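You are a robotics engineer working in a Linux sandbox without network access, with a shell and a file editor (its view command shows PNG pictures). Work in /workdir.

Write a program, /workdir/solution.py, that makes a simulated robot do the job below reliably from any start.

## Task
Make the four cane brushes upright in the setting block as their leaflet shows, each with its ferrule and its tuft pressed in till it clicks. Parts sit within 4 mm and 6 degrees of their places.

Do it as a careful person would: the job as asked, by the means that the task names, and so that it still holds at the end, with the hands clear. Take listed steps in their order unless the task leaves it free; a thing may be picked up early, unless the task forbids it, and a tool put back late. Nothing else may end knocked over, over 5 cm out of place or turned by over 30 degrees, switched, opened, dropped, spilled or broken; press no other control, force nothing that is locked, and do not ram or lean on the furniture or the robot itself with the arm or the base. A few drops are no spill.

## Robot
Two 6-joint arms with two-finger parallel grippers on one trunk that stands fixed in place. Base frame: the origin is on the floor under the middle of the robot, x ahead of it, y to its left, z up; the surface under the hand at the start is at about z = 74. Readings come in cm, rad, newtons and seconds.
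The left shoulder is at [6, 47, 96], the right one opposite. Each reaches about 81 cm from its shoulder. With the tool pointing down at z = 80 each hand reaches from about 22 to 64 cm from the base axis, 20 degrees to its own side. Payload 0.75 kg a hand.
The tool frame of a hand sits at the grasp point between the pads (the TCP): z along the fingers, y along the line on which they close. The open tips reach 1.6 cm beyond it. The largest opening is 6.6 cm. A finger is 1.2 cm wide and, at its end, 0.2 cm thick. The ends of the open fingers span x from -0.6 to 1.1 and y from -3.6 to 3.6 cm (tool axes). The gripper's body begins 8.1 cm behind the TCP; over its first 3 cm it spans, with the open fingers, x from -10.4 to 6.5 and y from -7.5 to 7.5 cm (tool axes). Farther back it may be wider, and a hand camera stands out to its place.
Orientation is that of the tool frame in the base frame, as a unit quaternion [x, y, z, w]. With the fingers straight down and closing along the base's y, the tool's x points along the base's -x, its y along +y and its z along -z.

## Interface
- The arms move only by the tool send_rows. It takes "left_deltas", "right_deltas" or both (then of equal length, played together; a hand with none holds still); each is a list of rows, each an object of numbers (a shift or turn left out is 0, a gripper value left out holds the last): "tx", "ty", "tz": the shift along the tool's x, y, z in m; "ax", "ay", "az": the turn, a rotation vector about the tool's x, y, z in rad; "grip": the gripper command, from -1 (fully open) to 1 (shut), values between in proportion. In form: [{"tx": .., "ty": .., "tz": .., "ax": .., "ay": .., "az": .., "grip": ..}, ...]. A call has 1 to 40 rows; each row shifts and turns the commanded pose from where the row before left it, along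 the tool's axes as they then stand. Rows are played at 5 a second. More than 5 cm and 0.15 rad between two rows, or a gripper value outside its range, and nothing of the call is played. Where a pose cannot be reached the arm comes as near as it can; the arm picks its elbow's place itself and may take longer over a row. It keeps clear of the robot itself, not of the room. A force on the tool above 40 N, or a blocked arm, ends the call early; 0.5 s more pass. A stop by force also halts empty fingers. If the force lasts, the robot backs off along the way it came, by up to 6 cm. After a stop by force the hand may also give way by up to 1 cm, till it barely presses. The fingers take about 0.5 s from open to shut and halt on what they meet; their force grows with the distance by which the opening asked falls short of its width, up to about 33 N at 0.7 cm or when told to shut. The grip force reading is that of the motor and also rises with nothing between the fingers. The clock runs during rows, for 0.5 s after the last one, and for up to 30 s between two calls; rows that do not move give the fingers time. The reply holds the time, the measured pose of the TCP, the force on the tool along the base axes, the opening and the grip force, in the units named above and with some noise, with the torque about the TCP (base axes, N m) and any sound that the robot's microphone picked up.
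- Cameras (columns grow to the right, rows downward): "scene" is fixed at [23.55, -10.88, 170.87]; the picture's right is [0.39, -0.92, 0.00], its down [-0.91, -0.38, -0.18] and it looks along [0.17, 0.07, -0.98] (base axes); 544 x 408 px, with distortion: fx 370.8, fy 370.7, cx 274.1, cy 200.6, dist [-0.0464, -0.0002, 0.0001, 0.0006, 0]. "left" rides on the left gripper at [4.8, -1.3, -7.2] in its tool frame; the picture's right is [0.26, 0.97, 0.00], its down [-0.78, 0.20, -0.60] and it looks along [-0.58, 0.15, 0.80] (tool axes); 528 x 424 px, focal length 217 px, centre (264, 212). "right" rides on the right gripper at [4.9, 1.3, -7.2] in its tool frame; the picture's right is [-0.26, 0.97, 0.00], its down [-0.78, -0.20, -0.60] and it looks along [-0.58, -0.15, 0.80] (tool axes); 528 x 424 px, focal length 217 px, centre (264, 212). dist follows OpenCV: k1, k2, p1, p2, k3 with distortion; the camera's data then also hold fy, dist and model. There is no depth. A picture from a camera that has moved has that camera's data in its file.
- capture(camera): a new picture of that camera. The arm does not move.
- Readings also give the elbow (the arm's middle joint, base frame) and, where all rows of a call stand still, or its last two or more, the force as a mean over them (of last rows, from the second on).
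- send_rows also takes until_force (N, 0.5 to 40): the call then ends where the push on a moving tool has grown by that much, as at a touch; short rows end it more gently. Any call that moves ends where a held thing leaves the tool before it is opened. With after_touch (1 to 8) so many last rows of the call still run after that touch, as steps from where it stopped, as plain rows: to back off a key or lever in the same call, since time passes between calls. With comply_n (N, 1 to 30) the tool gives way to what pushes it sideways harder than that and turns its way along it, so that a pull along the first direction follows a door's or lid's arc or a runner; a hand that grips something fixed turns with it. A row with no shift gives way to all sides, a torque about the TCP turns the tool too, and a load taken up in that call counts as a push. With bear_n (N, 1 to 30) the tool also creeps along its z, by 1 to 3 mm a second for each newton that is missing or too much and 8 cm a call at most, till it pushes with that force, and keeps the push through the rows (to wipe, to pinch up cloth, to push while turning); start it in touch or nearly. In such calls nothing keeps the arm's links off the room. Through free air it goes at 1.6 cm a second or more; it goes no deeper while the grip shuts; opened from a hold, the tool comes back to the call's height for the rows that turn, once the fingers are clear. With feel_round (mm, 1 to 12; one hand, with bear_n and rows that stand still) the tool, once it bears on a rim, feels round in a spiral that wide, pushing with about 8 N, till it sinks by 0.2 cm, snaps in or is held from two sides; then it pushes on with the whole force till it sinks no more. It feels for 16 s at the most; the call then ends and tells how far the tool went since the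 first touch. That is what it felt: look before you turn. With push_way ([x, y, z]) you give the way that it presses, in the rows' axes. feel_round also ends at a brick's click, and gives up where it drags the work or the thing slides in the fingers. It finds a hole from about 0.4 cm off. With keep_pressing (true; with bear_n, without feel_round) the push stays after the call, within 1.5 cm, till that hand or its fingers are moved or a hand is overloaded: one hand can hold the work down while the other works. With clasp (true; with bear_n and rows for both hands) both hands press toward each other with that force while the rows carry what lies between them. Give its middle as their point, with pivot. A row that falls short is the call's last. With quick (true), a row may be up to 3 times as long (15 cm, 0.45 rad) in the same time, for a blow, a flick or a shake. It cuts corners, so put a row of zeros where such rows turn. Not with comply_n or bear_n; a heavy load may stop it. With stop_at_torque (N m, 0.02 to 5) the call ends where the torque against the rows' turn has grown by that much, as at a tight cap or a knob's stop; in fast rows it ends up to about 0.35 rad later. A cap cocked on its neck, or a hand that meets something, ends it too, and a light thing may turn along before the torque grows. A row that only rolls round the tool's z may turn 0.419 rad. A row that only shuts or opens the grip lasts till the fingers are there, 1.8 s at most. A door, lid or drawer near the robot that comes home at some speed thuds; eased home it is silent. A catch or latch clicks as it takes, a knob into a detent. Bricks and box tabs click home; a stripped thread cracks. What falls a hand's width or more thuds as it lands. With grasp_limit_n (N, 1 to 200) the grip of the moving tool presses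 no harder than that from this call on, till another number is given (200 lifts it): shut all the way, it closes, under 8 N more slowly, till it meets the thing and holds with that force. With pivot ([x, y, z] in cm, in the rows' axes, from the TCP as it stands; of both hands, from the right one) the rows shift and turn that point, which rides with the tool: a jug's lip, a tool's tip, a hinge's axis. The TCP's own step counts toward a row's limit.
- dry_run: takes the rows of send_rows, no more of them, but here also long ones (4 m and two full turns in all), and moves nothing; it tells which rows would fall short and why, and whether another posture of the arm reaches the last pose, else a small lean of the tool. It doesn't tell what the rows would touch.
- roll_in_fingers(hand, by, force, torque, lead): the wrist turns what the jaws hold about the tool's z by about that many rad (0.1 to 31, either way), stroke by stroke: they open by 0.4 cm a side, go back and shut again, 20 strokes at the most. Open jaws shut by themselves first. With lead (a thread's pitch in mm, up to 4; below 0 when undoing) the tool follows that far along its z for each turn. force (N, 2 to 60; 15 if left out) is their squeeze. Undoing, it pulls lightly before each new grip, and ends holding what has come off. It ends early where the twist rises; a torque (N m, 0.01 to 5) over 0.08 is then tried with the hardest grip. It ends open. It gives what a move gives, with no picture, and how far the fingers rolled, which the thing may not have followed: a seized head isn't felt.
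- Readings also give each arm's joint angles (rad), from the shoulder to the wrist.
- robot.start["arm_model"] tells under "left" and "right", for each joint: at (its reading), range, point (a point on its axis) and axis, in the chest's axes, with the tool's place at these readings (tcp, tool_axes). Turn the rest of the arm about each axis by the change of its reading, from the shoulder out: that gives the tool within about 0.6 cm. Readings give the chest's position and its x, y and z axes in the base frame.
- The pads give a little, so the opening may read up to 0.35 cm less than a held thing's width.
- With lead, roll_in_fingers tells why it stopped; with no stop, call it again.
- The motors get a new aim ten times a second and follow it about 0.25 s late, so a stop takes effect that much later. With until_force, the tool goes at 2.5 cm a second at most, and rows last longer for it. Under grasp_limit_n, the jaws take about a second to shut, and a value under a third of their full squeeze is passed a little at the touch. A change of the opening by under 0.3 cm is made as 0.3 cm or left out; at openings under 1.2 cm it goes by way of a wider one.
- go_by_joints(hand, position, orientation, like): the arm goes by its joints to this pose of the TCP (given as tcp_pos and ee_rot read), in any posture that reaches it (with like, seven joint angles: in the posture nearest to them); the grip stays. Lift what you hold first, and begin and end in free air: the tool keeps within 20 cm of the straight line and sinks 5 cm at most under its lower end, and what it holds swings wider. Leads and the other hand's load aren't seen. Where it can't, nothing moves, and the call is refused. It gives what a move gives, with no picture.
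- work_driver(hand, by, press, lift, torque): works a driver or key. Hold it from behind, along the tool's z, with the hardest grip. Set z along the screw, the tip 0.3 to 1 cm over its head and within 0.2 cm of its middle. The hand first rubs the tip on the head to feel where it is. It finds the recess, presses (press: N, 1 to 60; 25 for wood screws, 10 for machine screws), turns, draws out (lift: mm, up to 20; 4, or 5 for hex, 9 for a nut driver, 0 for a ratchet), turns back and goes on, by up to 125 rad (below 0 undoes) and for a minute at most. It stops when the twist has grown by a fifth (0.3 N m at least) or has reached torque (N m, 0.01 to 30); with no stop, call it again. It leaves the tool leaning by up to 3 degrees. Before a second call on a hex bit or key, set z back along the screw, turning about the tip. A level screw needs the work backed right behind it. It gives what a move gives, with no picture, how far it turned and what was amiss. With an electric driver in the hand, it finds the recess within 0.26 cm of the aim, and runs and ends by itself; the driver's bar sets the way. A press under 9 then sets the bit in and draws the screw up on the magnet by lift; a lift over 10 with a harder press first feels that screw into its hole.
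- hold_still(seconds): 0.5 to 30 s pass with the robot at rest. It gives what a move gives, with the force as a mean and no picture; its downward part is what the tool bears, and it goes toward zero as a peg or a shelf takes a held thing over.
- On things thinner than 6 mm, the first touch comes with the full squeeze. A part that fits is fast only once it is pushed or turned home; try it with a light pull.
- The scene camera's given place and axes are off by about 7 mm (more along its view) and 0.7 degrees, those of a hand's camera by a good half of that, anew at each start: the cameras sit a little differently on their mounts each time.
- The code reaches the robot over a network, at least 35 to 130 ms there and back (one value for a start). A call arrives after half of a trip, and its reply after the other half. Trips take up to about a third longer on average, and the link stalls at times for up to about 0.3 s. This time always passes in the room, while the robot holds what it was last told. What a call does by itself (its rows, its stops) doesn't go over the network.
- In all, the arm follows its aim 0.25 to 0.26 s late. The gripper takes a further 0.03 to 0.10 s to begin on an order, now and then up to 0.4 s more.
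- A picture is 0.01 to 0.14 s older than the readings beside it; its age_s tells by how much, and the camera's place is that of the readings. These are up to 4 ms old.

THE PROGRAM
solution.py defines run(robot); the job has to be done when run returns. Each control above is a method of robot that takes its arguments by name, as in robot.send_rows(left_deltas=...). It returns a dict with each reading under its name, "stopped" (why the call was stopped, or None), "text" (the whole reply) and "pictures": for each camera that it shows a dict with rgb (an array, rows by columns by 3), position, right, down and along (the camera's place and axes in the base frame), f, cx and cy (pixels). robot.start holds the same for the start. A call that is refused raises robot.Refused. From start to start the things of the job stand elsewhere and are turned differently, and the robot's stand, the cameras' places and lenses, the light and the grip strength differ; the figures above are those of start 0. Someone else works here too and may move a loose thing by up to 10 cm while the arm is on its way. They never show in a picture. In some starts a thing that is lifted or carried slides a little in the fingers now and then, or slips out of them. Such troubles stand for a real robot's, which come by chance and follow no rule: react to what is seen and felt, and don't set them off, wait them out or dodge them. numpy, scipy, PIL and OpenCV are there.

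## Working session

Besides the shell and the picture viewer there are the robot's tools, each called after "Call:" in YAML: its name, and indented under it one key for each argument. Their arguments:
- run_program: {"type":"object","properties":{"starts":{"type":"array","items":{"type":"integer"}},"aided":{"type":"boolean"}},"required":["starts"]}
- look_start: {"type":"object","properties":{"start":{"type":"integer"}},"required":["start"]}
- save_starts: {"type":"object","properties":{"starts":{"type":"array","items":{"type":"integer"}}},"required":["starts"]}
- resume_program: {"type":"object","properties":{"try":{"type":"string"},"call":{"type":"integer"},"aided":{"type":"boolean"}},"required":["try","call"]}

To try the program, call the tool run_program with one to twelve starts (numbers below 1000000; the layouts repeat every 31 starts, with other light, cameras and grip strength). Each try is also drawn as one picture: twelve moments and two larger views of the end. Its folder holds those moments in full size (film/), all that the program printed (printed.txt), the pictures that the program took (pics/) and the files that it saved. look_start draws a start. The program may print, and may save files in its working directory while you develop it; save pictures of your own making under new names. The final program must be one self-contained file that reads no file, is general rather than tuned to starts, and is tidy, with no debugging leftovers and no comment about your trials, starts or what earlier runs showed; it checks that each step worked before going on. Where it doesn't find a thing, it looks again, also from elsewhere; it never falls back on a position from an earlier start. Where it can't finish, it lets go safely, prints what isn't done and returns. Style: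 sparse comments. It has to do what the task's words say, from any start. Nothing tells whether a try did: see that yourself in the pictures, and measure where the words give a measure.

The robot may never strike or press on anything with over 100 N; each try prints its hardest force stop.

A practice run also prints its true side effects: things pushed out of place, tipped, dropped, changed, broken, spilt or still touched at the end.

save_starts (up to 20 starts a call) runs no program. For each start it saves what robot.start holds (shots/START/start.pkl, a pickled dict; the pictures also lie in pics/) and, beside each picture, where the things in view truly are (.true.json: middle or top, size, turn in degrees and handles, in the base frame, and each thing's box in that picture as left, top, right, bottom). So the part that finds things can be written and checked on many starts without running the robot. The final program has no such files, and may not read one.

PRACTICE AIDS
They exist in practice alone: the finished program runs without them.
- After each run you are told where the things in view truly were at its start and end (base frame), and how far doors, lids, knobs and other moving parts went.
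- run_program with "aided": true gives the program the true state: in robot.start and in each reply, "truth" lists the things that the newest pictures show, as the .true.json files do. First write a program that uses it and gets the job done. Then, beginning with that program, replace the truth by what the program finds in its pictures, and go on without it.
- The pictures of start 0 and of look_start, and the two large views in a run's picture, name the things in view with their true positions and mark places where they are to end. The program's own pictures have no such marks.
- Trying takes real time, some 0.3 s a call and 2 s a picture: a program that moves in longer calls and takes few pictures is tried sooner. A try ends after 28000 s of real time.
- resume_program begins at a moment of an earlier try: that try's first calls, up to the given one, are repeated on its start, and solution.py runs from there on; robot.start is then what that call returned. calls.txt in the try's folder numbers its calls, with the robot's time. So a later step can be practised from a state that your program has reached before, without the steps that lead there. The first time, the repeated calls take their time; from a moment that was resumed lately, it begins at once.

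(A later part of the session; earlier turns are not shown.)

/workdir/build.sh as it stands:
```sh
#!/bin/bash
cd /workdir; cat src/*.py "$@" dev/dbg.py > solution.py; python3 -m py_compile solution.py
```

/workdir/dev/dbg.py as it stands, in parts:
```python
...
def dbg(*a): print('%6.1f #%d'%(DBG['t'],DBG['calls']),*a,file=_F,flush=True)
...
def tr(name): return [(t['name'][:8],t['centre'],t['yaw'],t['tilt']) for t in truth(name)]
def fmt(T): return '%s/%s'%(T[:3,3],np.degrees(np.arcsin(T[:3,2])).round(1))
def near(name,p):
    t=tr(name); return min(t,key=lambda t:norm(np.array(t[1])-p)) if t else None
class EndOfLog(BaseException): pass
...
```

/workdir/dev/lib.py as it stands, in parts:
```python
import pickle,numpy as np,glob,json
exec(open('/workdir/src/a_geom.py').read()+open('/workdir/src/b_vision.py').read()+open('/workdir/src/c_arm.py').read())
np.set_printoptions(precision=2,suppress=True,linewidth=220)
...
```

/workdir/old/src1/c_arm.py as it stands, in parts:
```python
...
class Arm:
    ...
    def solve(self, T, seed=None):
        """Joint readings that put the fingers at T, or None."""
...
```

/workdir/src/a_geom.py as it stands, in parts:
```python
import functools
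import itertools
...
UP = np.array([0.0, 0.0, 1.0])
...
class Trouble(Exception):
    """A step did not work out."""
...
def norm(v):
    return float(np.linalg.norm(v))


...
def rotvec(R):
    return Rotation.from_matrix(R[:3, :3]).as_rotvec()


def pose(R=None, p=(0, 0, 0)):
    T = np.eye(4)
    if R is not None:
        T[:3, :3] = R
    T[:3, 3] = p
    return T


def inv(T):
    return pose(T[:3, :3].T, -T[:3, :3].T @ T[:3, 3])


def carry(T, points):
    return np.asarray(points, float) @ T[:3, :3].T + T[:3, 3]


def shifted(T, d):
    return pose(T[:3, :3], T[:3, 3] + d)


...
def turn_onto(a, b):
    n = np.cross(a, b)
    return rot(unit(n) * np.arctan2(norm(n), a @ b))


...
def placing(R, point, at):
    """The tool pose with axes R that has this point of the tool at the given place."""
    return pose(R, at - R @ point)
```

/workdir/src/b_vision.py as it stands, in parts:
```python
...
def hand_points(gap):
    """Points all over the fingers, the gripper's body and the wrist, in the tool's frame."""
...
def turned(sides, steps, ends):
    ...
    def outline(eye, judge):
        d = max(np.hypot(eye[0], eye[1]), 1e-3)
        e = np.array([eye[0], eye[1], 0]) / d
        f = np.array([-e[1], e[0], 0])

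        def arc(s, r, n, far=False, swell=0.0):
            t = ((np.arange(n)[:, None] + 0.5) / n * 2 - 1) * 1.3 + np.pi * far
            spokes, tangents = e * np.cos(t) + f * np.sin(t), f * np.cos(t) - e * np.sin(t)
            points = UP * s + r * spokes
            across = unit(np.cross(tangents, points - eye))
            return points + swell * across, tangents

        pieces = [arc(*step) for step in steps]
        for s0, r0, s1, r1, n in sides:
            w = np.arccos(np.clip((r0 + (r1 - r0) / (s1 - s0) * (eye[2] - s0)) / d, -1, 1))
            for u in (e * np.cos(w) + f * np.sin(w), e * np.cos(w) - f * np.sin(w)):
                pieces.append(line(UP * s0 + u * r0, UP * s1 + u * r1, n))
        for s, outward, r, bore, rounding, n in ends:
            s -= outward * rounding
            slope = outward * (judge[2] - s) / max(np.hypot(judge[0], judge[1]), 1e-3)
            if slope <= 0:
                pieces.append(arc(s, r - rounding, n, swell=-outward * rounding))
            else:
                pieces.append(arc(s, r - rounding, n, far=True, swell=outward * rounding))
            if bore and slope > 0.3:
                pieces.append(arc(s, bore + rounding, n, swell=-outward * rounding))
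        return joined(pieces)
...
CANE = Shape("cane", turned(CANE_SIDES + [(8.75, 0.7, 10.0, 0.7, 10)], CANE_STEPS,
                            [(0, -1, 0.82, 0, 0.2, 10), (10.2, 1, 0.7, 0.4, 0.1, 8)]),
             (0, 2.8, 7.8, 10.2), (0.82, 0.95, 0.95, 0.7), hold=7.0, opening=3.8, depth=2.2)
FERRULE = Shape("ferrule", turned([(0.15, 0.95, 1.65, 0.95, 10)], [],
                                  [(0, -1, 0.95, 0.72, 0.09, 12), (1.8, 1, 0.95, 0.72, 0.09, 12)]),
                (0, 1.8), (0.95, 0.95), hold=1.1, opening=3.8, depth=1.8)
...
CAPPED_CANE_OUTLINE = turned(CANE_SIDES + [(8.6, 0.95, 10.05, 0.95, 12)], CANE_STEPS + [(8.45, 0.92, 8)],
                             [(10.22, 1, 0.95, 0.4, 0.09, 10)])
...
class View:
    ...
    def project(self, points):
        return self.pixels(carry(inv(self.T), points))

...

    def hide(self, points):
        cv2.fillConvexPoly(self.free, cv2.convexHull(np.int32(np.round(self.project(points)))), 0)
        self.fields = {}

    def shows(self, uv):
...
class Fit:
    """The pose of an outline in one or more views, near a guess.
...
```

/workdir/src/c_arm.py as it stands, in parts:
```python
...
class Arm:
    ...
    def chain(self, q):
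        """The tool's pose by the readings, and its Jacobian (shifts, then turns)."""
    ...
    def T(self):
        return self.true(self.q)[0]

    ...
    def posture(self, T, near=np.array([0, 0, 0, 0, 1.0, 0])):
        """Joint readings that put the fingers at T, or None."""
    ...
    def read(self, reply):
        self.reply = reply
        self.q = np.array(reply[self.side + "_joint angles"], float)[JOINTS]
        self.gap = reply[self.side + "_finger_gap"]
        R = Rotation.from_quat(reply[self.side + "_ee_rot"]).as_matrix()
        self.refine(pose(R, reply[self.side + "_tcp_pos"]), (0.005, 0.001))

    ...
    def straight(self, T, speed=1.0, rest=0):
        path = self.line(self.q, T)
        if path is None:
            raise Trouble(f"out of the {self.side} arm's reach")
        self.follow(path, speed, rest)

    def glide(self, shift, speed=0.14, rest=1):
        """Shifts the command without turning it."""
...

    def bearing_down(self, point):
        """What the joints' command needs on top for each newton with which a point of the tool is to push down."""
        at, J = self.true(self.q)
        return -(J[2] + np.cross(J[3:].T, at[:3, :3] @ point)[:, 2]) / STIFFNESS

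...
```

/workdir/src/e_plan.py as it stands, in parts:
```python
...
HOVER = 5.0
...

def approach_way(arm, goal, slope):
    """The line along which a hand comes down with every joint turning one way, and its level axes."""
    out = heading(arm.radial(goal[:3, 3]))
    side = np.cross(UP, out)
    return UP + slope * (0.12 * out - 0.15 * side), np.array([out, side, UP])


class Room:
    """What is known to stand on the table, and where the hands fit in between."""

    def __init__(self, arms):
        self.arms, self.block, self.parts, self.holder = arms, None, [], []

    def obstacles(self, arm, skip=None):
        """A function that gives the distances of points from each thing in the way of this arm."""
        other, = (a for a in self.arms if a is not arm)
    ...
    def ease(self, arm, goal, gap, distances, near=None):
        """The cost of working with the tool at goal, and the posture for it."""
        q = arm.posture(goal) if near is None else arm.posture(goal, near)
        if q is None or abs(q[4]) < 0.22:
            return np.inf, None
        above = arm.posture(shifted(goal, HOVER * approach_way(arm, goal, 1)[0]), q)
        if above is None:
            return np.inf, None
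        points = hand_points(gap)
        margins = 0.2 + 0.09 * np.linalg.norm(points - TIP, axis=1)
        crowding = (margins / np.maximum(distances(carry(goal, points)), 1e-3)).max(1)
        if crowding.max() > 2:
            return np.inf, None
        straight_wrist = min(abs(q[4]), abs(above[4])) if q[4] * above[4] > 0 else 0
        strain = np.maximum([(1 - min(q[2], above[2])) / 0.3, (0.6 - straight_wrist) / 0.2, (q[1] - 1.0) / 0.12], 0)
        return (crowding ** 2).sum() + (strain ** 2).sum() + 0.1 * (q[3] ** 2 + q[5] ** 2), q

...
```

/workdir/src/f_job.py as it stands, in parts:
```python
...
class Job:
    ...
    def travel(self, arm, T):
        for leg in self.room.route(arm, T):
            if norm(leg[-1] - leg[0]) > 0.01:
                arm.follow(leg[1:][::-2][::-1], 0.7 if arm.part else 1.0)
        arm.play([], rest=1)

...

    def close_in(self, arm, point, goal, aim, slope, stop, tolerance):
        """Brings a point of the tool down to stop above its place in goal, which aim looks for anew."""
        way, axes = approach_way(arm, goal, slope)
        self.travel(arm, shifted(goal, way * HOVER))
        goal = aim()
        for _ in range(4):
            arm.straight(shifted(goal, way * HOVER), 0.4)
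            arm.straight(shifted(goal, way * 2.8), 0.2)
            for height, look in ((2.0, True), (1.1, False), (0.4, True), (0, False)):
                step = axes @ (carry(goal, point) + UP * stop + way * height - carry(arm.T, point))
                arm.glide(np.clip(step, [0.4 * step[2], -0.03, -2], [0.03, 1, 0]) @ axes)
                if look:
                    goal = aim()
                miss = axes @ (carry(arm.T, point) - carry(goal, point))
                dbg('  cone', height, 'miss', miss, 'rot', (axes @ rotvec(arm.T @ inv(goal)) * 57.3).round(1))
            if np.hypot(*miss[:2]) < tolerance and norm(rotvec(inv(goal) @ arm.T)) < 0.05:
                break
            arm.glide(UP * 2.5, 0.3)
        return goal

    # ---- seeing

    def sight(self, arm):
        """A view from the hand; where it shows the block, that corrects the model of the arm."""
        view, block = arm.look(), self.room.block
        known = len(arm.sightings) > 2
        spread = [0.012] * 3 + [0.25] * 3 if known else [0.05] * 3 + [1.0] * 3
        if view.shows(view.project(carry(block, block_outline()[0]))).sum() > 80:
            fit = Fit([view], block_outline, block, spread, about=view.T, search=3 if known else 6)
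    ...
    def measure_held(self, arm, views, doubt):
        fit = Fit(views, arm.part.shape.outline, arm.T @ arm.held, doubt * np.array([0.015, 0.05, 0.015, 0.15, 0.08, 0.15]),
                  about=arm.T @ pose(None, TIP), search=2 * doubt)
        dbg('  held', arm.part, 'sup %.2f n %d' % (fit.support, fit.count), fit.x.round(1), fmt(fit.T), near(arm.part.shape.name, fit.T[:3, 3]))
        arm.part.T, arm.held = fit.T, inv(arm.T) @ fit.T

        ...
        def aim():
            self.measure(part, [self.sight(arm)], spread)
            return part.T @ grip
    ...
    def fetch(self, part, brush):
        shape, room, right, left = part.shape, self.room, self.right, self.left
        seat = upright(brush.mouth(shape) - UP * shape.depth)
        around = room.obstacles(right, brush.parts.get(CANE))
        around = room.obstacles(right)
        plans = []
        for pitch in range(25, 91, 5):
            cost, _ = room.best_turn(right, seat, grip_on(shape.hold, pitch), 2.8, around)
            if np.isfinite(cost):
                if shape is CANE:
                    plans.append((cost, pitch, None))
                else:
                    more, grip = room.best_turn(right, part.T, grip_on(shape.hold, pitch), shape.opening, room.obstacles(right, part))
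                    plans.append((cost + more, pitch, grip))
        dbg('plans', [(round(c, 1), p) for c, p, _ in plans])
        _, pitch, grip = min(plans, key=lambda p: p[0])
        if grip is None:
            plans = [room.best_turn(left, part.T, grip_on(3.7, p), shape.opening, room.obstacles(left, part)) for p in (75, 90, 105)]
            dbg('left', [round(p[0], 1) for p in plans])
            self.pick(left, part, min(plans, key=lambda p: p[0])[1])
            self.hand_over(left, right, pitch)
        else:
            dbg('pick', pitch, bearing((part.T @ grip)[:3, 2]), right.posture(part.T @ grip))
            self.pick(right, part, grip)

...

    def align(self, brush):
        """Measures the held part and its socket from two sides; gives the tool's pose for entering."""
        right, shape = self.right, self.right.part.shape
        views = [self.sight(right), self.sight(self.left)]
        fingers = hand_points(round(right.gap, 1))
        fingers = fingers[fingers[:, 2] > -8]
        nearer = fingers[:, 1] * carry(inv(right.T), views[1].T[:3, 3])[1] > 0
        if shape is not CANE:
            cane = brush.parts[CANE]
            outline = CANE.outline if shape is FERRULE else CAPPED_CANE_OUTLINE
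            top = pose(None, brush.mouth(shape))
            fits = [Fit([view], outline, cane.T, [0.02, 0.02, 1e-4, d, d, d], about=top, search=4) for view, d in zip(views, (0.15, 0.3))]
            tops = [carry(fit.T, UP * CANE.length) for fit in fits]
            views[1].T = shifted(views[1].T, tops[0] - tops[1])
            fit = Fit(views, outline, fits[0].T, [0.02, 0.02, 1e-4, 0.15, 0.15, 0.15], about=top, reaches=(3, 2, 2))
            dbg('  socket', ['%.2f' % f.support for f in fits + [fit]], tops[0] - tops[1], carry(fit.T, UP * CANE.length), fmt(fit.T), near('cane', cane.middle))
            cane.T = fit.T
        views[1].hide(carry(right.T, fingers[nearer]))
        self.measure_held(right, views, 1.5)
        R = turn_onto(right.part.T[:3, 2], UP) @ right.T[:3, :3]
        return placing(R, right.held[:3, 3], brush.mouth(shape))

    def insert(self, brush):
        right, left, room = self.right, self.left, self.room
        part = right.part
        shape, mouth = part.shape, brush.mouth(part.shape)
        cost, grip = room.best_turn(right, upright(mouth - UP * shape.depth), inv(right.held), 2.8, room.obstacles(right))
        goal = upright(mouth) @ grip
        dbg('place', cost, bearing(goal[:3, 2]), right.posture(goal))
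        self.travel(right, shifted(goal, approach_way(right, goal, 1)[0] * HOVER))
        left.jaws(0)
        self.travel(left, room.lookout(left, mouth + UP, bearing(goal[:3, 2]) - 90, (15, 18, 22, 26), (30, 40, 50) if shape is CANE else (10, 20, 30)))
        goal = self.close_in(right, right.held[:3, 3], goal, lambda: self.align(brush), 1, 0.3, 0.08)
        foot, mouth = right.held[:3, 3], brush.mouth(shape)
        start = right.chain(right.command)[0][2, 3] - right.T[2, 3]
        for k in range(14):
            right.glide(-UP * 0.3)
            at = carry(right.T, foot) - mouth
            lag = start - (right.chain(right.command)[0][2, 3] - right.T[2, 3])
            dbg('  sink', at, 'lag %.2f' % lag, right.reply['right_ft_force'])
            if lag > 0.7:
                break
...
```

Call:
run_program:
  starts: [1]
  aided: true

```text
start 1: the program crashed; ended at 171 s after 133 calls; force stops 0; side effects: cane flax is still touched; picture: runs/014_start1/film.png
truly, at the start (base frame, cm): red-bound cane middle [54.2, 15.3, 75.5], turned 168.0 degrees; copper ferrule middle [53.2, -8.9, 74.9], turned -62.0 degrees; blue-bound cane middle [45.3, 17.4, 75.5], turned 168.0 degrees; copper ferrule middle [44.2, -1.6, 74.9], turned -86.0 degrees; black-bound cane middle [58.7, 14.3, 75.5], turned 168.0 degrees; copper ferrule middle [43.7, -6.0, 74.9], turned -92.0 degrees; white-bound cane middle [49.7, 16.4, 75.5], turned 168.0 degrees; copper ferrule middle [53.5, -18.0, 74.9], turned -64.0 degrees; flax tuft middle [47.5, -28.2, 79.0], turned -80.0 degrees; iris leaf tuft middle [37.2, -30.1, 79.0], turned -80.0 degrees; pine needle tuft middle [52.6, -27.3, 79.0], turned -80.0 degrees; coconut fibre tuft middle [42.4,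 -29.1, 79.0], turned -80.0 degrees; tuft holder middle [44.9, -28.7, 75.1], turned -80.0 degrees; black thumb nut middle [45.2, -46.1, 74.8], turned -90.0 degrees; cane rest middle [51.8, 15.9, 74.6], turned -103.0 degrees; black thumb nut middle [50.8, -46.1, 74.8], turned -90.0 degrees
truly, at the end (base frame, cm): red-bound cane middle [60.7, 1.0, 82.4], turned -177.0 degrees; copper ferrule middle [53.2, -8.9, 74.9], turned -62.0 degrees; blue-bound cane middle [45.1, 17.4, 75.6], turned 168.0 degrees; copper ferrule middle [44.2, -1.6, 74.9], turned -86.0 degrees; black-bound cane middle [58.6, 14.4, 75.6], turned 168.0 degrees; copper ferrule middle [43.7, -6.0, 74.9], turned -92.0 degrees; white-bound cane middle [49.6, 16.4, 75.6], turned 168.0 degrees; copper ferrule middle [53.5, -18.0, 74.9], turned -64.0 degrees; flax tuft middle [47.5, -28.2, 79.0], turned -80.0 degrees; iris leaf tuft middle [37.2, -30.1, 79.0], turned -80.0 degrees; pine needle tuft middle [52.6, -27.3, 79.0], turned -80.0 degrees; coconut fibre tuft middle [42.4, -29.1, 79.0], turned -80.0 degrees; cane rest middle [51.6, 16.0, 74.6], turned -103.0 degrees; cane brush leaflet middle [81.2, -12.7, 87.3], turned -99.0 degrees; tuft holder middle [44.9, -28.7, 75.1], turned -80.0 degrees
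Traceback (most recent call last):
  File "solution.py", line 1054, in run
    try: _run(tap)
         ~~~~^^^^^
  File "solution.py", line 982, in run
    for shape,i in SEQ: do(J,shape,J.brushes[i])
                        ~~^^^^^^^^^^^^^^^^^^^^^^
  File "solution.py", line 978, in do
    J.fetch(min(ps,key=lambda p:p.middle[0]),b); J.insert(b)
                                                 ~~~~~~~~^^^
  File "solution.py", line 931, in insert
    raise Trouble("it does not go in")
<run_path>.Trouble: it does not go in
```

```bash
cd /workdir; cut -c1-210 runs/014_start1/dbg.txt; python3 dev/show.py 014_start1
```

```text
   3.0 #4 True [ 0.24 -0.32  0.5 ]
   3.0 #5 True [-0.08 -0.24 -0.26]
   7.5 #8   block right sup 0.86 n 255 [ 2.12  2.52 -3.17] [-0.39  0.09 -0.27]
  10.0 #11   block right sup 0.84 n 193 [0.   0.12 0.02] [0.01 0.06 0.06]
  13.6 #14   block right sup 0.78 n 218 [0.35 0.29 0.03] [0.01 0.21 0.04]
  18.8 #17   block right sup 0.77 n 228 [ 0.12  0.17 -0.  ] [-0.01 -0.09 -0.05]
  28.6 #22   block left sup 0.85 n 250 [-1.06  2.73  1.76] [-0.16  1.27 -0.44]
  31.8 #25   block left sup 0.35 n 94 [ 0.06 -3.04 -0.31] [ 1.02  1.5  -1.28]
  37.4 #28   block left sup 0.77 n 229 [-0.18  0.07 -0.12] [-0.18  0.08  0.26]
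  37.4 #28 ===== cane red
  37.4 #28 plans [(np.float64(4.9), 50), (np.float64(2.9), 55), (np.float64(2.6), 60), (np.float64(2.9), 65), (np.float64(3.6), 70), (np.float64(4.5), 75), (np.float64(5.3), 80), (np.float64(10.7), 85)]
  37.4 #28 left [np.float64(2.4), np.float64(1.2), np.float64(1.5)]
  42.9 #32   block left sup 0.74 n 185 [ 0.04 -0.06 -0.01] [0.09 0.13 0.11]
  42.9 #32   part red cane sup 0.59 n 60 [-0.1  0.   0.  -0.  -0.1  3.4] [55.26 20.24 76.  ]/[-12.  -78.    0.1] ('red-boun', [54.2, 15.3, 75.5], 168.0, 90)
  47.8 #36   block left sup 0.78 n 186 [ 0.15 -0.15  0.07] [-0.02  0.2   0.08]
  47.8 #36   part red cane sup 0.54 n 55 [-1.3  0.3 -0.1 -0.1 -0.1 -0.2] [55.26 20.18 75.9 ]/[-12.2 -77.8   0.8] ('red-boun', [54.2, 15.3, 75.5], 168.0, 90)
  47.8 #36   cone 2.0 miss [-0.01  0.11  2.07] rot [ 1.   0.2 -0. ]
  49.6 #37   cone 1.1 miss [-0.01 -0.07  1.09] rot [ 0.9  0.3 -0. ]
  50.8 #39   block left sup 0.79 n 184 [ 0.18 -0.21  0.09] [-0.03  0.31  0.08]
  50.8 #39   part red cane sup 0.57 n 58 [-0.2  0.  -0.1 -0.   0.1 -0.3] [55.26 20.2  75.84]/[-12.4 -77.5   1. ] ('red-boun', [54.2, 15.3, 75.5], 168.0, 90)
  50.8 #39   cone 0.4 miss [0.02 0.13 0.49] rot [1.  0.4 0.1]
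  52.3 #40   cone 0 miss [-0.07 -0.06 -0.05] rot [1.  0.5 0.1]
  53.7 #41 gap 1.74 3.7309991881419506
  56.5 #43   held red cane sup 0.57 n 51 [-0.  -0.3  0.1 -1.  -0.5 -0.5] [54.96 20.34 79.9 ]/[-12.5 -77.3   1.7] ('red-boun', [53.9, 15.4, 79.7], 168.0, 90)
  67.8 #48   held red cane sup 0.61 n 55 [ 0.  -0.2 -0.2 -0.8  0.1  0.9] [43.93  1.11 84.13]/[-0.6  1.7 88.2] ('red-boun', [44.2, 1.6, 89.5], -86.0, 2)
  67.8 #48 handover 0.699111061202436 103.54515652094138 [ 0.71  0.72  1.9  -0.42 -1.05  0.23]
  74.6 #52   part red cane sup 0.60 n 31 [-0.9  0.3 -0.   1.  -1.5  0.7] [44.36  0.22 84.51]/[-0.1  3.3 86.7] ('red-boun', [44.2, 1.5, 89.5], -86.0, 1)
  78.8 #56   part red cane sup 0.53 n 48 [ 4.1  0.8 -0.   0.1  0.1  0.1] [44.27  0.91 84.59]/[ 1.2 -3.7 86.1] ('red-boun', [44.2, 1.5, 89.5], -86.0, 1)
  78.8 #56   cone 2.0 miss [-0.09 -0.26  1.78] rot [-5.8  5.  -0.3]
  80.2 #57   cone 1.1 miss [0.17 0.05 1.25] rot [-5.7  4.9 -0.3]
  81.6 #59   part red cane sup 0.50 n 50 [ 0.2 -0.3 -0.  -0.1  0.1 -0.1] [44.26  0.97 84.53]/[ 0.7 -4.1 85.9] ('red-boun', [44.2, 1.5, 89.5], -86.0, 1)
  81.6 #59   cone 0.4 miss [-0.08 -0.03  0.31] rot [-5.6  5.6 -0.2]
  82.8 #60   cone 0 miss [0.07 0.04 0.11] rot [-5.5  5.6 -0.2]
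  89.5 #65   part red cane sup 0.48 n 38 [-0.1  0.   0.   0.1 -0.  -0.1] [44.28  0.94 84.5 ]/[ 0.7 -4.  85.9] ('red-boun', [44.2, 1.5, 89.5], -86.0, 1)
  89.5 #65   cone 2.0 miss [-0.09 -0.38  1.84] rot [-0.4  0.2 -0.4]
  91.0 #66   cone 1.1 miss [0.14 0.01 1.23] rot [-0.5  0.3 -0.7]
  92.2 #68   part red cane sup 0.48 n 48 [ 0.4  0.  -0.  -0.1  0.1 -0.1] [44.23  1.05 84.47]/[ 0.8 -4.6 85.3] ('red-boun', [44.2, 1.5, 89.5], -86.0, 1)
  92.2 #68   cone 0.4 miss [-0.14 -0.04  0.51] rot [-0.9  0.8 -0.5]
  93.6 #69   cone 0 miss [-0.03  0.    0.01] rot [-0.9  0.9 -0.6]
  95.0 #70 gap 1.74 7.014693324142918
  98.1 #73   held red cane sup 0.52 n 50 [-0.   0.8  0.  -0.7  0.3  0.5] [44.03  0.62 84.2 ]/[ 0.3 -1.3 88.7] ('red-boun', [44.0, 1.4, 89.2], -86.0, 0)
  98.1 #73 place 2.021166316424937 15.402945820687213 [ 0.85  1.05  0.92 -1.24  0.54  1.58]
 121.9 #85   block left sup 0.73 n 217 [0.28 0.24 0.4 ] [ 0.17  0.21 -0.21]
 121.9 #85   held red cane sup 0.46 n 64 [ 0.   0.3 -0.  -0.2 -0.5  1.8] [61.67  0.29 81.09]/[ 2.   0.7 87.9] ('red-boun', [61.8, 0.8, 86.3], -177.0, 1)
 127.0 #90   block left sup 0.71 n 212 [-0.02  0.22  0.02] [0.01 0.01 0.  ]
 127.0 #90   held red cane sup 0.44 n 66 [-0.1  0.2  0.3 -0.  -0.   0.1] [60.93  0.31 78.74]/[ 1.4 -0.  88.6] ('red-boun', [61.0, 0.8, 84.0], -177.0, 0)
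 127.0 #90   cone 2.0 miss [ 0.05 -0.3   1.94] rot [1.  1.1 0. ]
 129.1 #91   cone 1.1 miss [ 0.06 -0.18  1.56] rot [1.  0.9 0. ]
 130.5 #94   block left sup 0.67 n 199 [-0.    0.3   0.05] [0.02 0.02 0.  ]
 130.5 #94   held red cane sup 0.49 n 75 [ 0.1 -0.5 -0.1  0.3 -0.  -0.5] [60.88  0.38 77.27]/[-0.5 -0.4 89.4] ('red-boun', [60.9, 0.9, 82.5], -177.0, 0)
 130.5 #94   cone 0.4 miss [ 0.06 -0.21  0.47] rot [-0.1 -0.6 -0. ]
 132.1 #95   cone 0 miss [0.06 0.12 0.32] rot [-0.1 -0.7  0.2]
 139.2 #101   block left sup 0.71 n 211 [ 0.01  0.15 -0.02] [0.01 0.01 0.02]
 139.2 #101   held red cane sup 0.46 n 70 [ 0.  -0.1 -0.   0.   0.1 -0.1] [61.    0.29 78.92]/[ 0.3 -0.1 89.7] ('red-boun', [61.0, 0.8, 84.1], -177.0, 1)
 139.2 #101   cone 2.0 miss [ 0.09 -0.35  2.13] rot [ 0.3  0.1 -0. ]
 141.1 #102   cone 1.1 miss [-0.03 -0.28  1.25] rot [0.  0.4 0.1]
 142.2 #105   block left sup 0.68 n 202 [-0.   -0.02  0.01] [0.   0.01 0.02]
 142.2 #105   held red cane sup 0.45 n 71 [-0.1  0.4  0.1 -0.2 -0.1  0.2] [60.44  0.32 77.04]/[ 2.5  0.9 87.4] ('red-boun', [60.7, 0.9, 82.3], -177.0, 2)
 142.2 #105   cone 0.4 miss [-0.31  0.04  0.24] rot [ 1.   2.4 -0. ]
 144.0 #106   cone 0 miss [-0.28  0.08  0.37] rot [1.  2.4 0.1]
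 150.7 #112   block left sup 0.69 n 206 [-0.01  0.07 -0.04] [0.01 0.01 0.01]
 150.7 #112   held red cane sup 0.43 n 64 [ 0.  -0.3 -0.1  0.   0.1 -0. ] [61.23  0.38 78.85]/[-0.5  0.  89.5] ('red-boun', [61.2, 0.9, 84.1], -177.0, 0)
 150.7 #112   cone 2.0 miss [ 0.32 -0.44  2.05] rot [-0.4 -0.4  0. ]
 152.8 #113   cone 1.1 miss [ 0.2  -0.04  1.7 ] rot [-0.4 -0.6  0.1]
 154.2 #116   block left sup 0.67 n 201 [ 0.   -0.03 -0.02] [-0.   -0.01 -0.  ]
 154.2 #116   held red cane sup 0.50 n 78 [ 0.  -0.1  0.   0.  -0.1 -0.2] [60.72  0.48 77.38]/[-1.1 -0.2 88.9] ('red-boun', [60.6, 1.0, 82.6], -176.0, 0)
 154.2 #116   cone 0.4 miss [ 0.   -0.03  0.57] rot [-0.6 -0.9 -0. ]
 155.9 #117   cone 0 miss [-0.1  -0.03  0.19] rot [-0.6 -0.7 -0. ]
 162.8 #123   block left sup 0.72 n 215 [ 0.02  0.17 -0.04] [-0.02  0.   -0.  ]
 162.8 #123   held red cane sup 0.43 n 65 [-0.1  0.5  0.2 -0.2  0.   0.3] [60.91  0.26 78.84]/[ 2.7  0.6 87.2] ('red-boun', [61.2, 0.8, 84.1], -176.0, 1)
 162.8 #123   cone 2.0 miss [ 0.   -0.32  2.04] rot [1.3 2.4 0. ]
 164.7 #124   cone 1.1 miss [-0.04 -0.25  1.49] rot [ 1.2  2.4 -0. ]
 165.9 #127   block left sup 0.66 n 197 [-0.04  0.11 -0.01] [-0.01 -0.01  0.  ]
 165.9 #127   held red cane sup 0.52 n 80 [ 0.1 -0.5 -0.2  0.3  0.1 -0.4] [60.74  0.32 76.99]/[ 1.   0.7 88.8] ('red-boun', [60.9, 0.9, 82.2], -176.0, 2)
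 165.9 #127   cone 0.4 miss [-0.09 -0.16  0.19] rot [ 0.1  1.2 -0. ]
 167.6 #128   cone 0 miss [-0.08  0.09  0.11] rot [0.2 1.3 0. ]
 170.2 #130   sink [-0.33 -0.36  0.32] lag 0.44 [5.2, 5.8, -4.9]
 171.1 #131   sink [-0.26 -0.18  0.49] lag 0.92 [6.0, 7.4, -4.7]
 171.1 #133 ('red-boun', [60.7, 1.0, 82.4], -177.0, 3) ('red-boun', [60.7, 1.0, 82.4], -177.0, 3)
[3, 4, 5, 8, 11, 14, 17, 22, 25, 28, 32, 36, 39, 43, 48, 52, 56, 59, 65, 68, 73, 84, 85, 89, 90, 93, 94, 100, 101, 104, 105, 111, 112, 115, 116, 122, 123, 126, 127, 132, 133]
```

```bash
cd /workdir; cat dev/lags.py; python3 dev/lags.py 014_start1 right 86 135; python3 dev/show.py 014_start1 104 105 126 127 132 133 -c 3 -s 1
```

```text
import pickle,numpy as np,sys
np.set_printoptions(precision=0,suppress=True,linewidth=200,formatter={'float':lambda x:'%4.0f'%x})
D=pickle.load(open('/workdir/runs/%s/dbg.pkl'%sys.argv[1],'rb'))
for m in D['moves']:
    if m['side']==sys.argv[2] and len(m['cs']) and int(sys.argv[3])<=m['n']<=int(sys.argv[4]): print('%3d'%m['n'],'dq',np.clip((m['q']-m['q0'])*1000,-999,999),'lag',(m['c']-m['q'])*1000,'q',m['q'][[1,2,4]]*100)
 86 dq [   1  -23   53  -91  -24   96] lag [  10  -45    3  -18    1   16] q [  97   92   55]
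 87 dq [  11   20   33  -94   -7  111] lag [   6   -8   -5   -6   -0    2] q [  99   96   54]
 88 dq [   0    8   -0   -5   -1    6] lag [   7   -9   -8   -7    1    4] q [ 100   96   54]
 91 dq [   2    6    2  -20   -2   24] lag [   7   -6  -14   -3    3   -3] q [ 101   96   54]
 92 dq [   2   17    1  -18   -1   21] lag [   8   -6  -15  -10    3    6] q [ 102   96   54]
 95 dq [   5    3    1  -10    0   12] lag [   7   -9  -11   -9    5    5] q [ 103   96   54]
 96 dq [   1  -12    1   63   14  -74] lag [   6  -40  -14   -3    5   -2] q [ 102   96   55]
 97 dq [ -18  -44  -63  162   21 -186] lag [  -4  -39  -23  -10   -1    6] q [  97   90   57]
 98 dq [   6   26   35  -91  -24  114] lag [   6   -9   -7   -6   -4   -2] q [ 100   93   55]
 99 dq [   1    1    3    2    1   -1] lag [   6   -6  -12  -10   -3    2] q [ 100   93   55]
102 dq [   2   14    2  -20   -1   19] lag [   8   -8  -15  -10   -2    6] q [ 102   93   55]
103 dq [   4   15   -1   -9    0   12] lag [   7  -10  -20  -14   -2   11] q [ 103   93   55]
106 dq [   1   -2    0    0    0   -1] lag [   7   -8  -21  -15   -1   10] q [ 103   93   55]
107 dq [  -0  -13   -1   47   10  -55] lag [   7  -37  -25    5    8  -15] q [ 102   93   56]
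108 dq [  -9  -43  -17  -13    4  -21] lag [  -5  -45  -14   -9   -1    8] q [  97   91   56]
109 dq [   3   30   27  -82  -21  109] lag [   7  -18    7   -8   -2    8] q [ 100   94   54]
110 dq [   1    1    2    2    1   -3] lag [   8  -18    3  -11   -1   12] q [ 101   94   54]
113 dq [   7    1   12  -30    0   36] lag [   7  -16    5  -14   -3   14] q [ 101   95   54]
114 dq [   0    9   21  -50  -10   55] lag [   7  -12   -3   -6    1    7] q [ 102   97   53]
117 dq [   0    5    2   -4   -0    5] lag [   7  -14   -3  -12    2   12] q [ 102   97   53]
118 dq [   0   -7   -2   82   13  -91] lag [   7  -51   -2  -23    2   21] q [ 102   97   54]
119 dq [ -19  -35  -91  178   23 -204] lag [  -3  -52   -1  -21   -6   20] q [  98   88   57]
120 dq [   7   15   51 -105  -29  122] lag [   5  -11   -1   -4   -5    6] q [ 100   93   54]
121 dq [   0    6    1   -5   -1    6] lag [   7  -12   -3   -7   -4   10] q [ 100   93   54]
124 dq [   2    9    2  -20   -1   23] lag [   8   -9   -8   -5   -4    7] q [ 101   93   53]
125 dq [   3   19   -1  -13   -1   17] lag [   9  -11  -12  -13   -3   15] q [ 103   93   53]
128 dq [   4    3   -4    3    2   -0] lag [   8  -14  -11  -16   -3   14] q [ 104   93   54]
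129 dq [  -0   -7   -6   64   18  -74] lag [   8  -49   -9  -11   -2    7] q [ 103   92   55]
130 dq [   0   -0   -1   -6    1    3] lag [   8  -43   -7  -16   -5   16] q [ 103   92   56]
131 dq [   1   -1    0  -14   -4   17] lag [   8  -37   -7  -13   -3   10] q [ 103   92   55]
```

View /workdir/v/m.png

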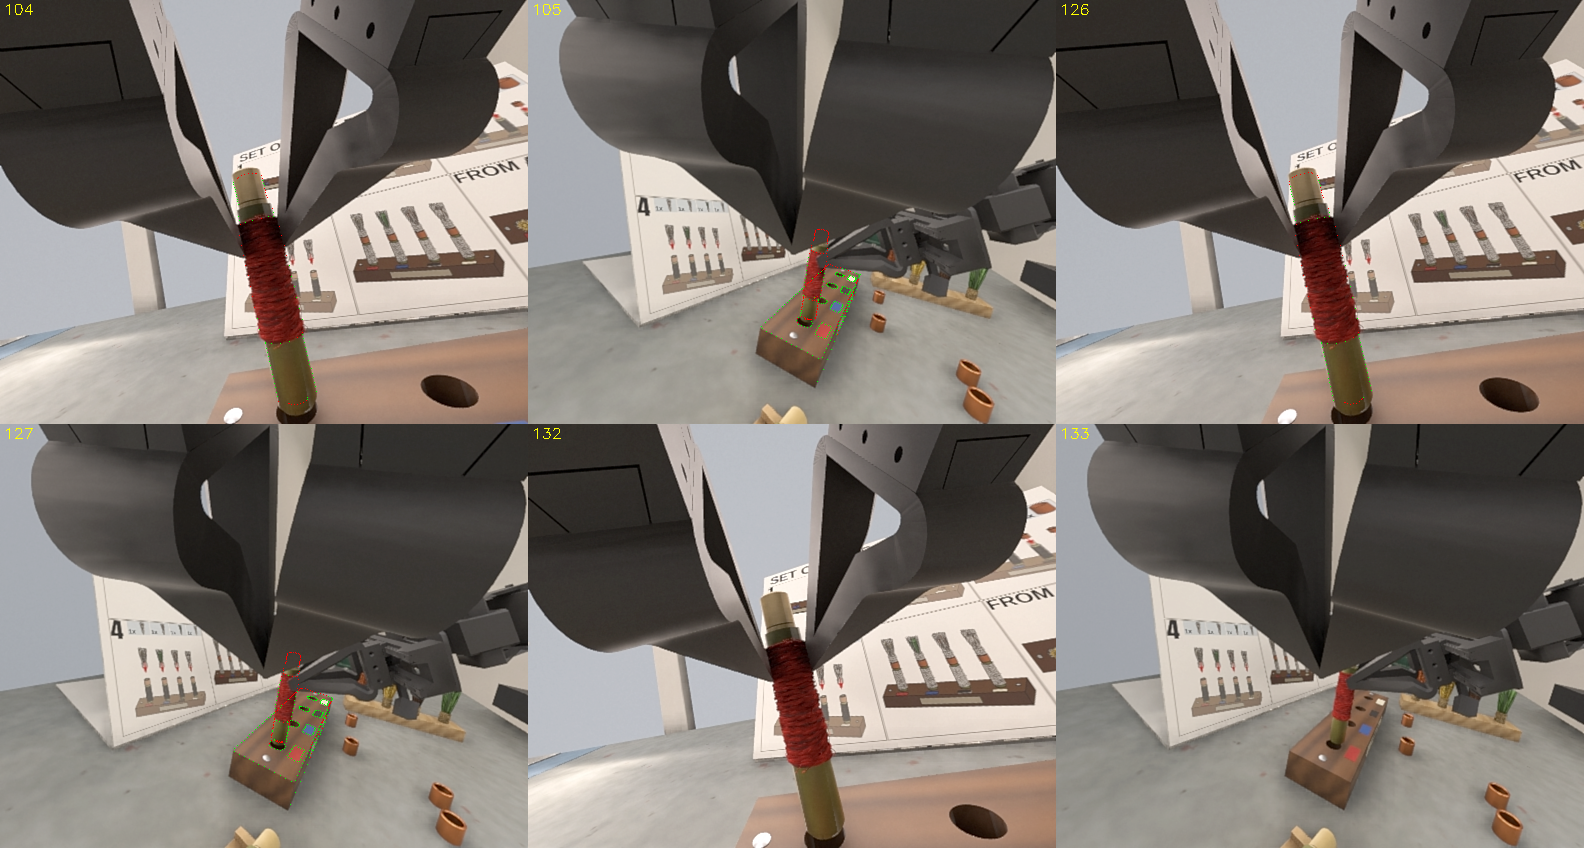

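```bash
cd /workdir; python3 - <<'E'
import re
def sub(f,a,b,c=1):
    s=open(f).read(); assert a in s,(f,a); open(f,'w').write(s.replace(a,b) if c==0 else s.replace(a,b,c))
sub('src/b_vision.py',"pieces.append(arc(s, r - rounding, n, swell=-outward * rounding))","pieces.append(arc(s, r - rounding, n, swell=outward * rounding))")
sub('src/b_vision.py',"far=True, swell=outward * rounding))","far=True, swell=-outward * rounding))")
sub('src/b_vision.py',"arc(s, bore + rounding, n, swell=-outward * rounding)","arc(s, bore + rounding, n, swell=outward * rounding)")
sub('src/b_vision.py','''    def hide(self, points):
        cv2.fillConvexPoly(self.free, cv2.convexHull(np.int32(np.round(self.project(points)))), 0)
        self.fields = {}
''','''    def without(self, points):
        """The same view with all that these points span blanked out."""
        view = copy.copy(self)
        view.free, view.fields = self.free.copy(), {}
        cv2.fillConvexPoly(view.free, cv2.convexHull(np.int32(np.round(self.project(points)))), 0)
        return view
''')
sub('src/a_geom.py','import functools','import copy\nimport functools')
s=open('src/e_plan.py').read()
a=s.index('def approach_way'); b=s.index('class Room')
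s=s[:a]+s[b:]
s=s.replace("above = arm.posture(shifted(goal, HOVER * approach_way(arm, goal, 1)[0]), q)","above = arm.posture(shifted(goal, HOVER * UP), q)")
open('src/e_plan.py','w').write(s)
sub('src/c_arm.py','''    def bearing_down(self''','''    def descent(self, goal, keenness):
        """A way down onto goal on which each big joint keeps turning one way against its friction.

        Gives the shift per cm of height, and the matrix that turns shifts into those joints' progress.
        """
        q = self.posture(goal)
        if q is None:
            raise Trouble(f"out of the {self.side} arm's reach")
        rates = np.linalg.inv(self.chain(q)[1])[:3, :3]
        falling = -rates[:, 2]
        senses = np.array([1, 1, 1 if falling[2] > -0.004 else -1])
        wanted = senses * np.maximum(senses * falling, keenness * np.array([0.003, 0, 0.016]))
        level = np.linalg.solve(rates[::2, :2], (wanted - falling)[::2])
        return np.r_[-level, 1], senses[:, None] * rates

    def bearing_down(self''')
s=open('src/f_job.py').read()
a=s.index('    def close_in'); b=s.index('    # ---- seeing')
s=s[:a]+'''    def close_in(self, arm, point, goal, aim, keenness, stop, tolerance):
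        """Brings a point of the tool down to stop above its place in goal, which aim looks for anew."""
        self.travel(arm, shifted(goal, arm.descent(goal, keenness)[0] * HOVER))
        goal = aim()
        for attempt in range(4):
            way, progress = arm.descent(goal, keenness)
            arm.straight(shifted(goal, way * HOVER), 0.4)
            arm.straight(shifted(goal, way * 3.2), 0.2)
            for height, look in ((2.2, True), (1.2, False), (0.5, True), (0, False)):
                step = carry(goal, point) + UP * stop + way * height - carry(arm.T, point)
                arm.glide(np.linalg.solve(progress, np.maximum(progress @ step, 0)))
                if look:
                    goal = aim()
                miss = carry(arm.T, point) - carry(goal, point)
                dbg('  cone', height, 'miss', miss - way * height - UP * stop, 'rot', (rotvec(arm.T @ inv(goal)) * 57.3).round(1), ((arm.command - arm.q) * 1000).round(), way if height > 2 else '')
            if np.hypot(*miss[:2]) < tolerance * (1 + 0.3 * attempt) and norm(rotvec(inv(goal) @ arm.T)) < 0.06:
                return
            arm.straight(shifted(arm.T, UP * 2.5), 0.3)
        raise Trouble(f"the {arm.side} hand does not get to its place")

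'''+s[b:]
a=s.index('    def align'); b=s.index('    def insert')
s=s[:a]+'''    def align(self, brush):
        """Measures the held part and its socket from two sides; gives the tool's pose for entering."""
        right, shape = self.right, self.right.part.shape
        if shape is CANE:
            outline, guess, sway = block_outline, self.room.block, [0.004] * 3
        else:
            outline = CANE.outline if shape is FERRULE else CAPPED_CANE_OUTLINE
            guess, sway = brush.parts[CANE].T, [0.02, 0.02, 1e-4]
        mouth = pose(None, brush.mouth(shape))
        local = inv(guess) @ mouth
        views = [self.sight(right), self.sight(self.left)]
        fingers = hand_points(round(right.gap, 1))
        nearer = (fingers[:, 2] > -8) & (fingers[:, 1] * carry(inv(right.T), views[1].T[:3, 3])[1] > 0)
        views[1] = views[1].without(carry(right.T, fingers[nearer]))
        bare = [view.without(carry(right.T @ right.held, shape.skin)) for view in views]
        fits = [Fit([view], outline, guess, sway + [d] * 3, about=mouth, search=4) for view, d in zip(bare, (0.15, 0.3))]
        views[1].T = bare[1].T = shifted(views[1].T, (fits[0].T @ local - fits[1].T @ local)[:3, 3])
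        socket = Fit(bare, outline, fits[0].T, sway + [0.15] * 3, about=mouth, reaches=(3, 2, 2))
        brush.found = (socket.T @ local)[:3, 3]
        dbg('  socket', ['%.2f' % f.support for f in fits + [socket]], (fits[0].T @ local - fits[1].T @ local)[:3, 3], brush.found, fmt(socket.T), near('cane', brush.hole))
        if shape is not CANE:
            brush.parts[CANE].T = socket.T
        self.measure_held(right, views, 1.5)
        R = turn_onto(right.part.T[:3, 2], UP) @ right.T[:3, :3]
        return placing(R, right.held[:3, 3], brush.found)

'''+s[b:]
s=s.replace("approach_way(right, goal, 1)[0]","right.descent(goal, 1)[0]").replace("goal = self.close_in(right","self.close_in(right").replace("foot, mouth = right.held[:3, 3], brush.mouth(shape)","foot, mouth = right.held[:3, 3], brush.found").replace("1, 0.3, 0.08)","1, 0.3, 0.1)")
s=s.replace("dbg('plans', [(round(c, 1), p)","dbg('plans', [(round(float(c), 1), p)").replace("[round(p[0], 1) for","[round(float(p[0]), 1) for")
open('src/f_job.py','w').write(s)
sub('dev/dbg.py',"def fmt(T)","_last=[None]\ndef fmt(T)")
sub('dev/dbg.py',"return min(t,key=lambda t:norm(np.array(t[1])-p)) if t else None","t=min(t,key=lambda t:norm(np.array(t[1])-p)) if t else None; return t and '<%s %d %d>'%t[1:]")
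E
./build.sh dev/aided.py
```

```text
(no output)
```

Call:
run_program:
  starts: [1]
  aided: true

```text
start 1: the program crashed; ended at 188 s after 143 calls; force stops 0; side effects: ferrule is still touched; picture: runs/015_start1/film.png
truly, at the start (base frame, cm): red-bound cane middle [54.2, 15.3, 75.5], turned 168.0 degrees; copper ferrule middle [53.2, -8.9, 74.9], turned -62.0 degrees; blue-bound cane middle [45.3, 17.4, 75.5], turned 168.0 degrees; copper ferrule middle [44.2, -1.6, 74.9], turned -86.0 degrees; black-bound cane middle [58.7, 14.3, 75.5], turned 168.0 degrees; copper ferrule middle [43.7, -6.0, 74.9], turned -92.0 degrees; white-bound cane middle [49.7, 16.4, 75.5], turned 168.0 degrees; copper ferrule middle [53.5, -18.0, 74.9], turned -64.0 degrees; flax tuft middle [47.5, -28.2, 79.0], turned -80.0 degrees; iris leaf tuft middle [37.2, -30.1, 79.0], turned -80.0 degrees; pine needle tuft middle [52.6, -27.3, 79.0], turned -80.0 degrees; coconut fibre tuft middle [42.4, -29.1, 79.0], turned -80.0 degrees; tuft holder middle [44.9, -28.7, 75.1], turned -80.0 degrees; black thumb nut middle [45.2, -46.1, 74.8], turned -90.0 degrees; cane rest middle [51.8, 15.9, 74.6], turned -103.0 degrees; black thumb nut middle [50.8, -46.1, 74.8], turned -90.0 degrees
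truly, at the end (base frame, cm): red-bound cane middle [60.8, 1.1, 79.7], turned -134.0 degrees; blue-bound cane middle [45.2, 17.4, 75.6], turned 168.0 degrees; copper ferrule middle [44.2, -1.6, 74.9], turned -86.0 degrees; black-bound cane middle [58.6, 14.3, 75.6], turned 168.0 degrees; copper ferrule middle [59.8, 0.9, 85.7], turned -82.0 degrees; white-bound cane middle [49.7, 16.4, 75.6], turned 168.0 degrees; copper ferrule middle [53.5, -18.0, 74.9], turned -64.0 degrees; flax tuft middle [47.5, -28.2, 79.0], turned -80.0 degrees; iris leaf tuft middle [37.2, -30.1, 79.0], turned -80.0 degrees; pine needle tuft middle [52.6, -27.3, 79.0], turned -80.0 degrees; coconut fibre tuft middle [42.4, -29.1, 79.0], turned -80.0 degrees; cane rest middle [51.7, 15.9, 74.6], turned -103.0 degrees; cane brush leaflet middle [81.2, -12.7, 87.3], turned -99.0 degrees; tuft holder middle [44.9, -28.7, 75.1], turned -80.0 degrees
Traceback (most recent call last):
  File "solution.py", line 1071, in run
    try: _run(tap)
         ~~~~^^^^^
  File "solution.py", line 998, in run
    for shape,i in SEQ: do(J,shape,J.brushes[i])
                        ~~^^^^^^^^^^^^^^^^^^^^^^
  File "solution.py", line 994, in do
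    J.fetch(min(ps,key=lambda p:p.middle[0]),b); J.insert(b)
                                                 ~~~~~~~~^^^
  File "solution.py", line 947, in insert
    raise Trouble("it does not go in")
<run_path>.Trouble: it does not go in
```

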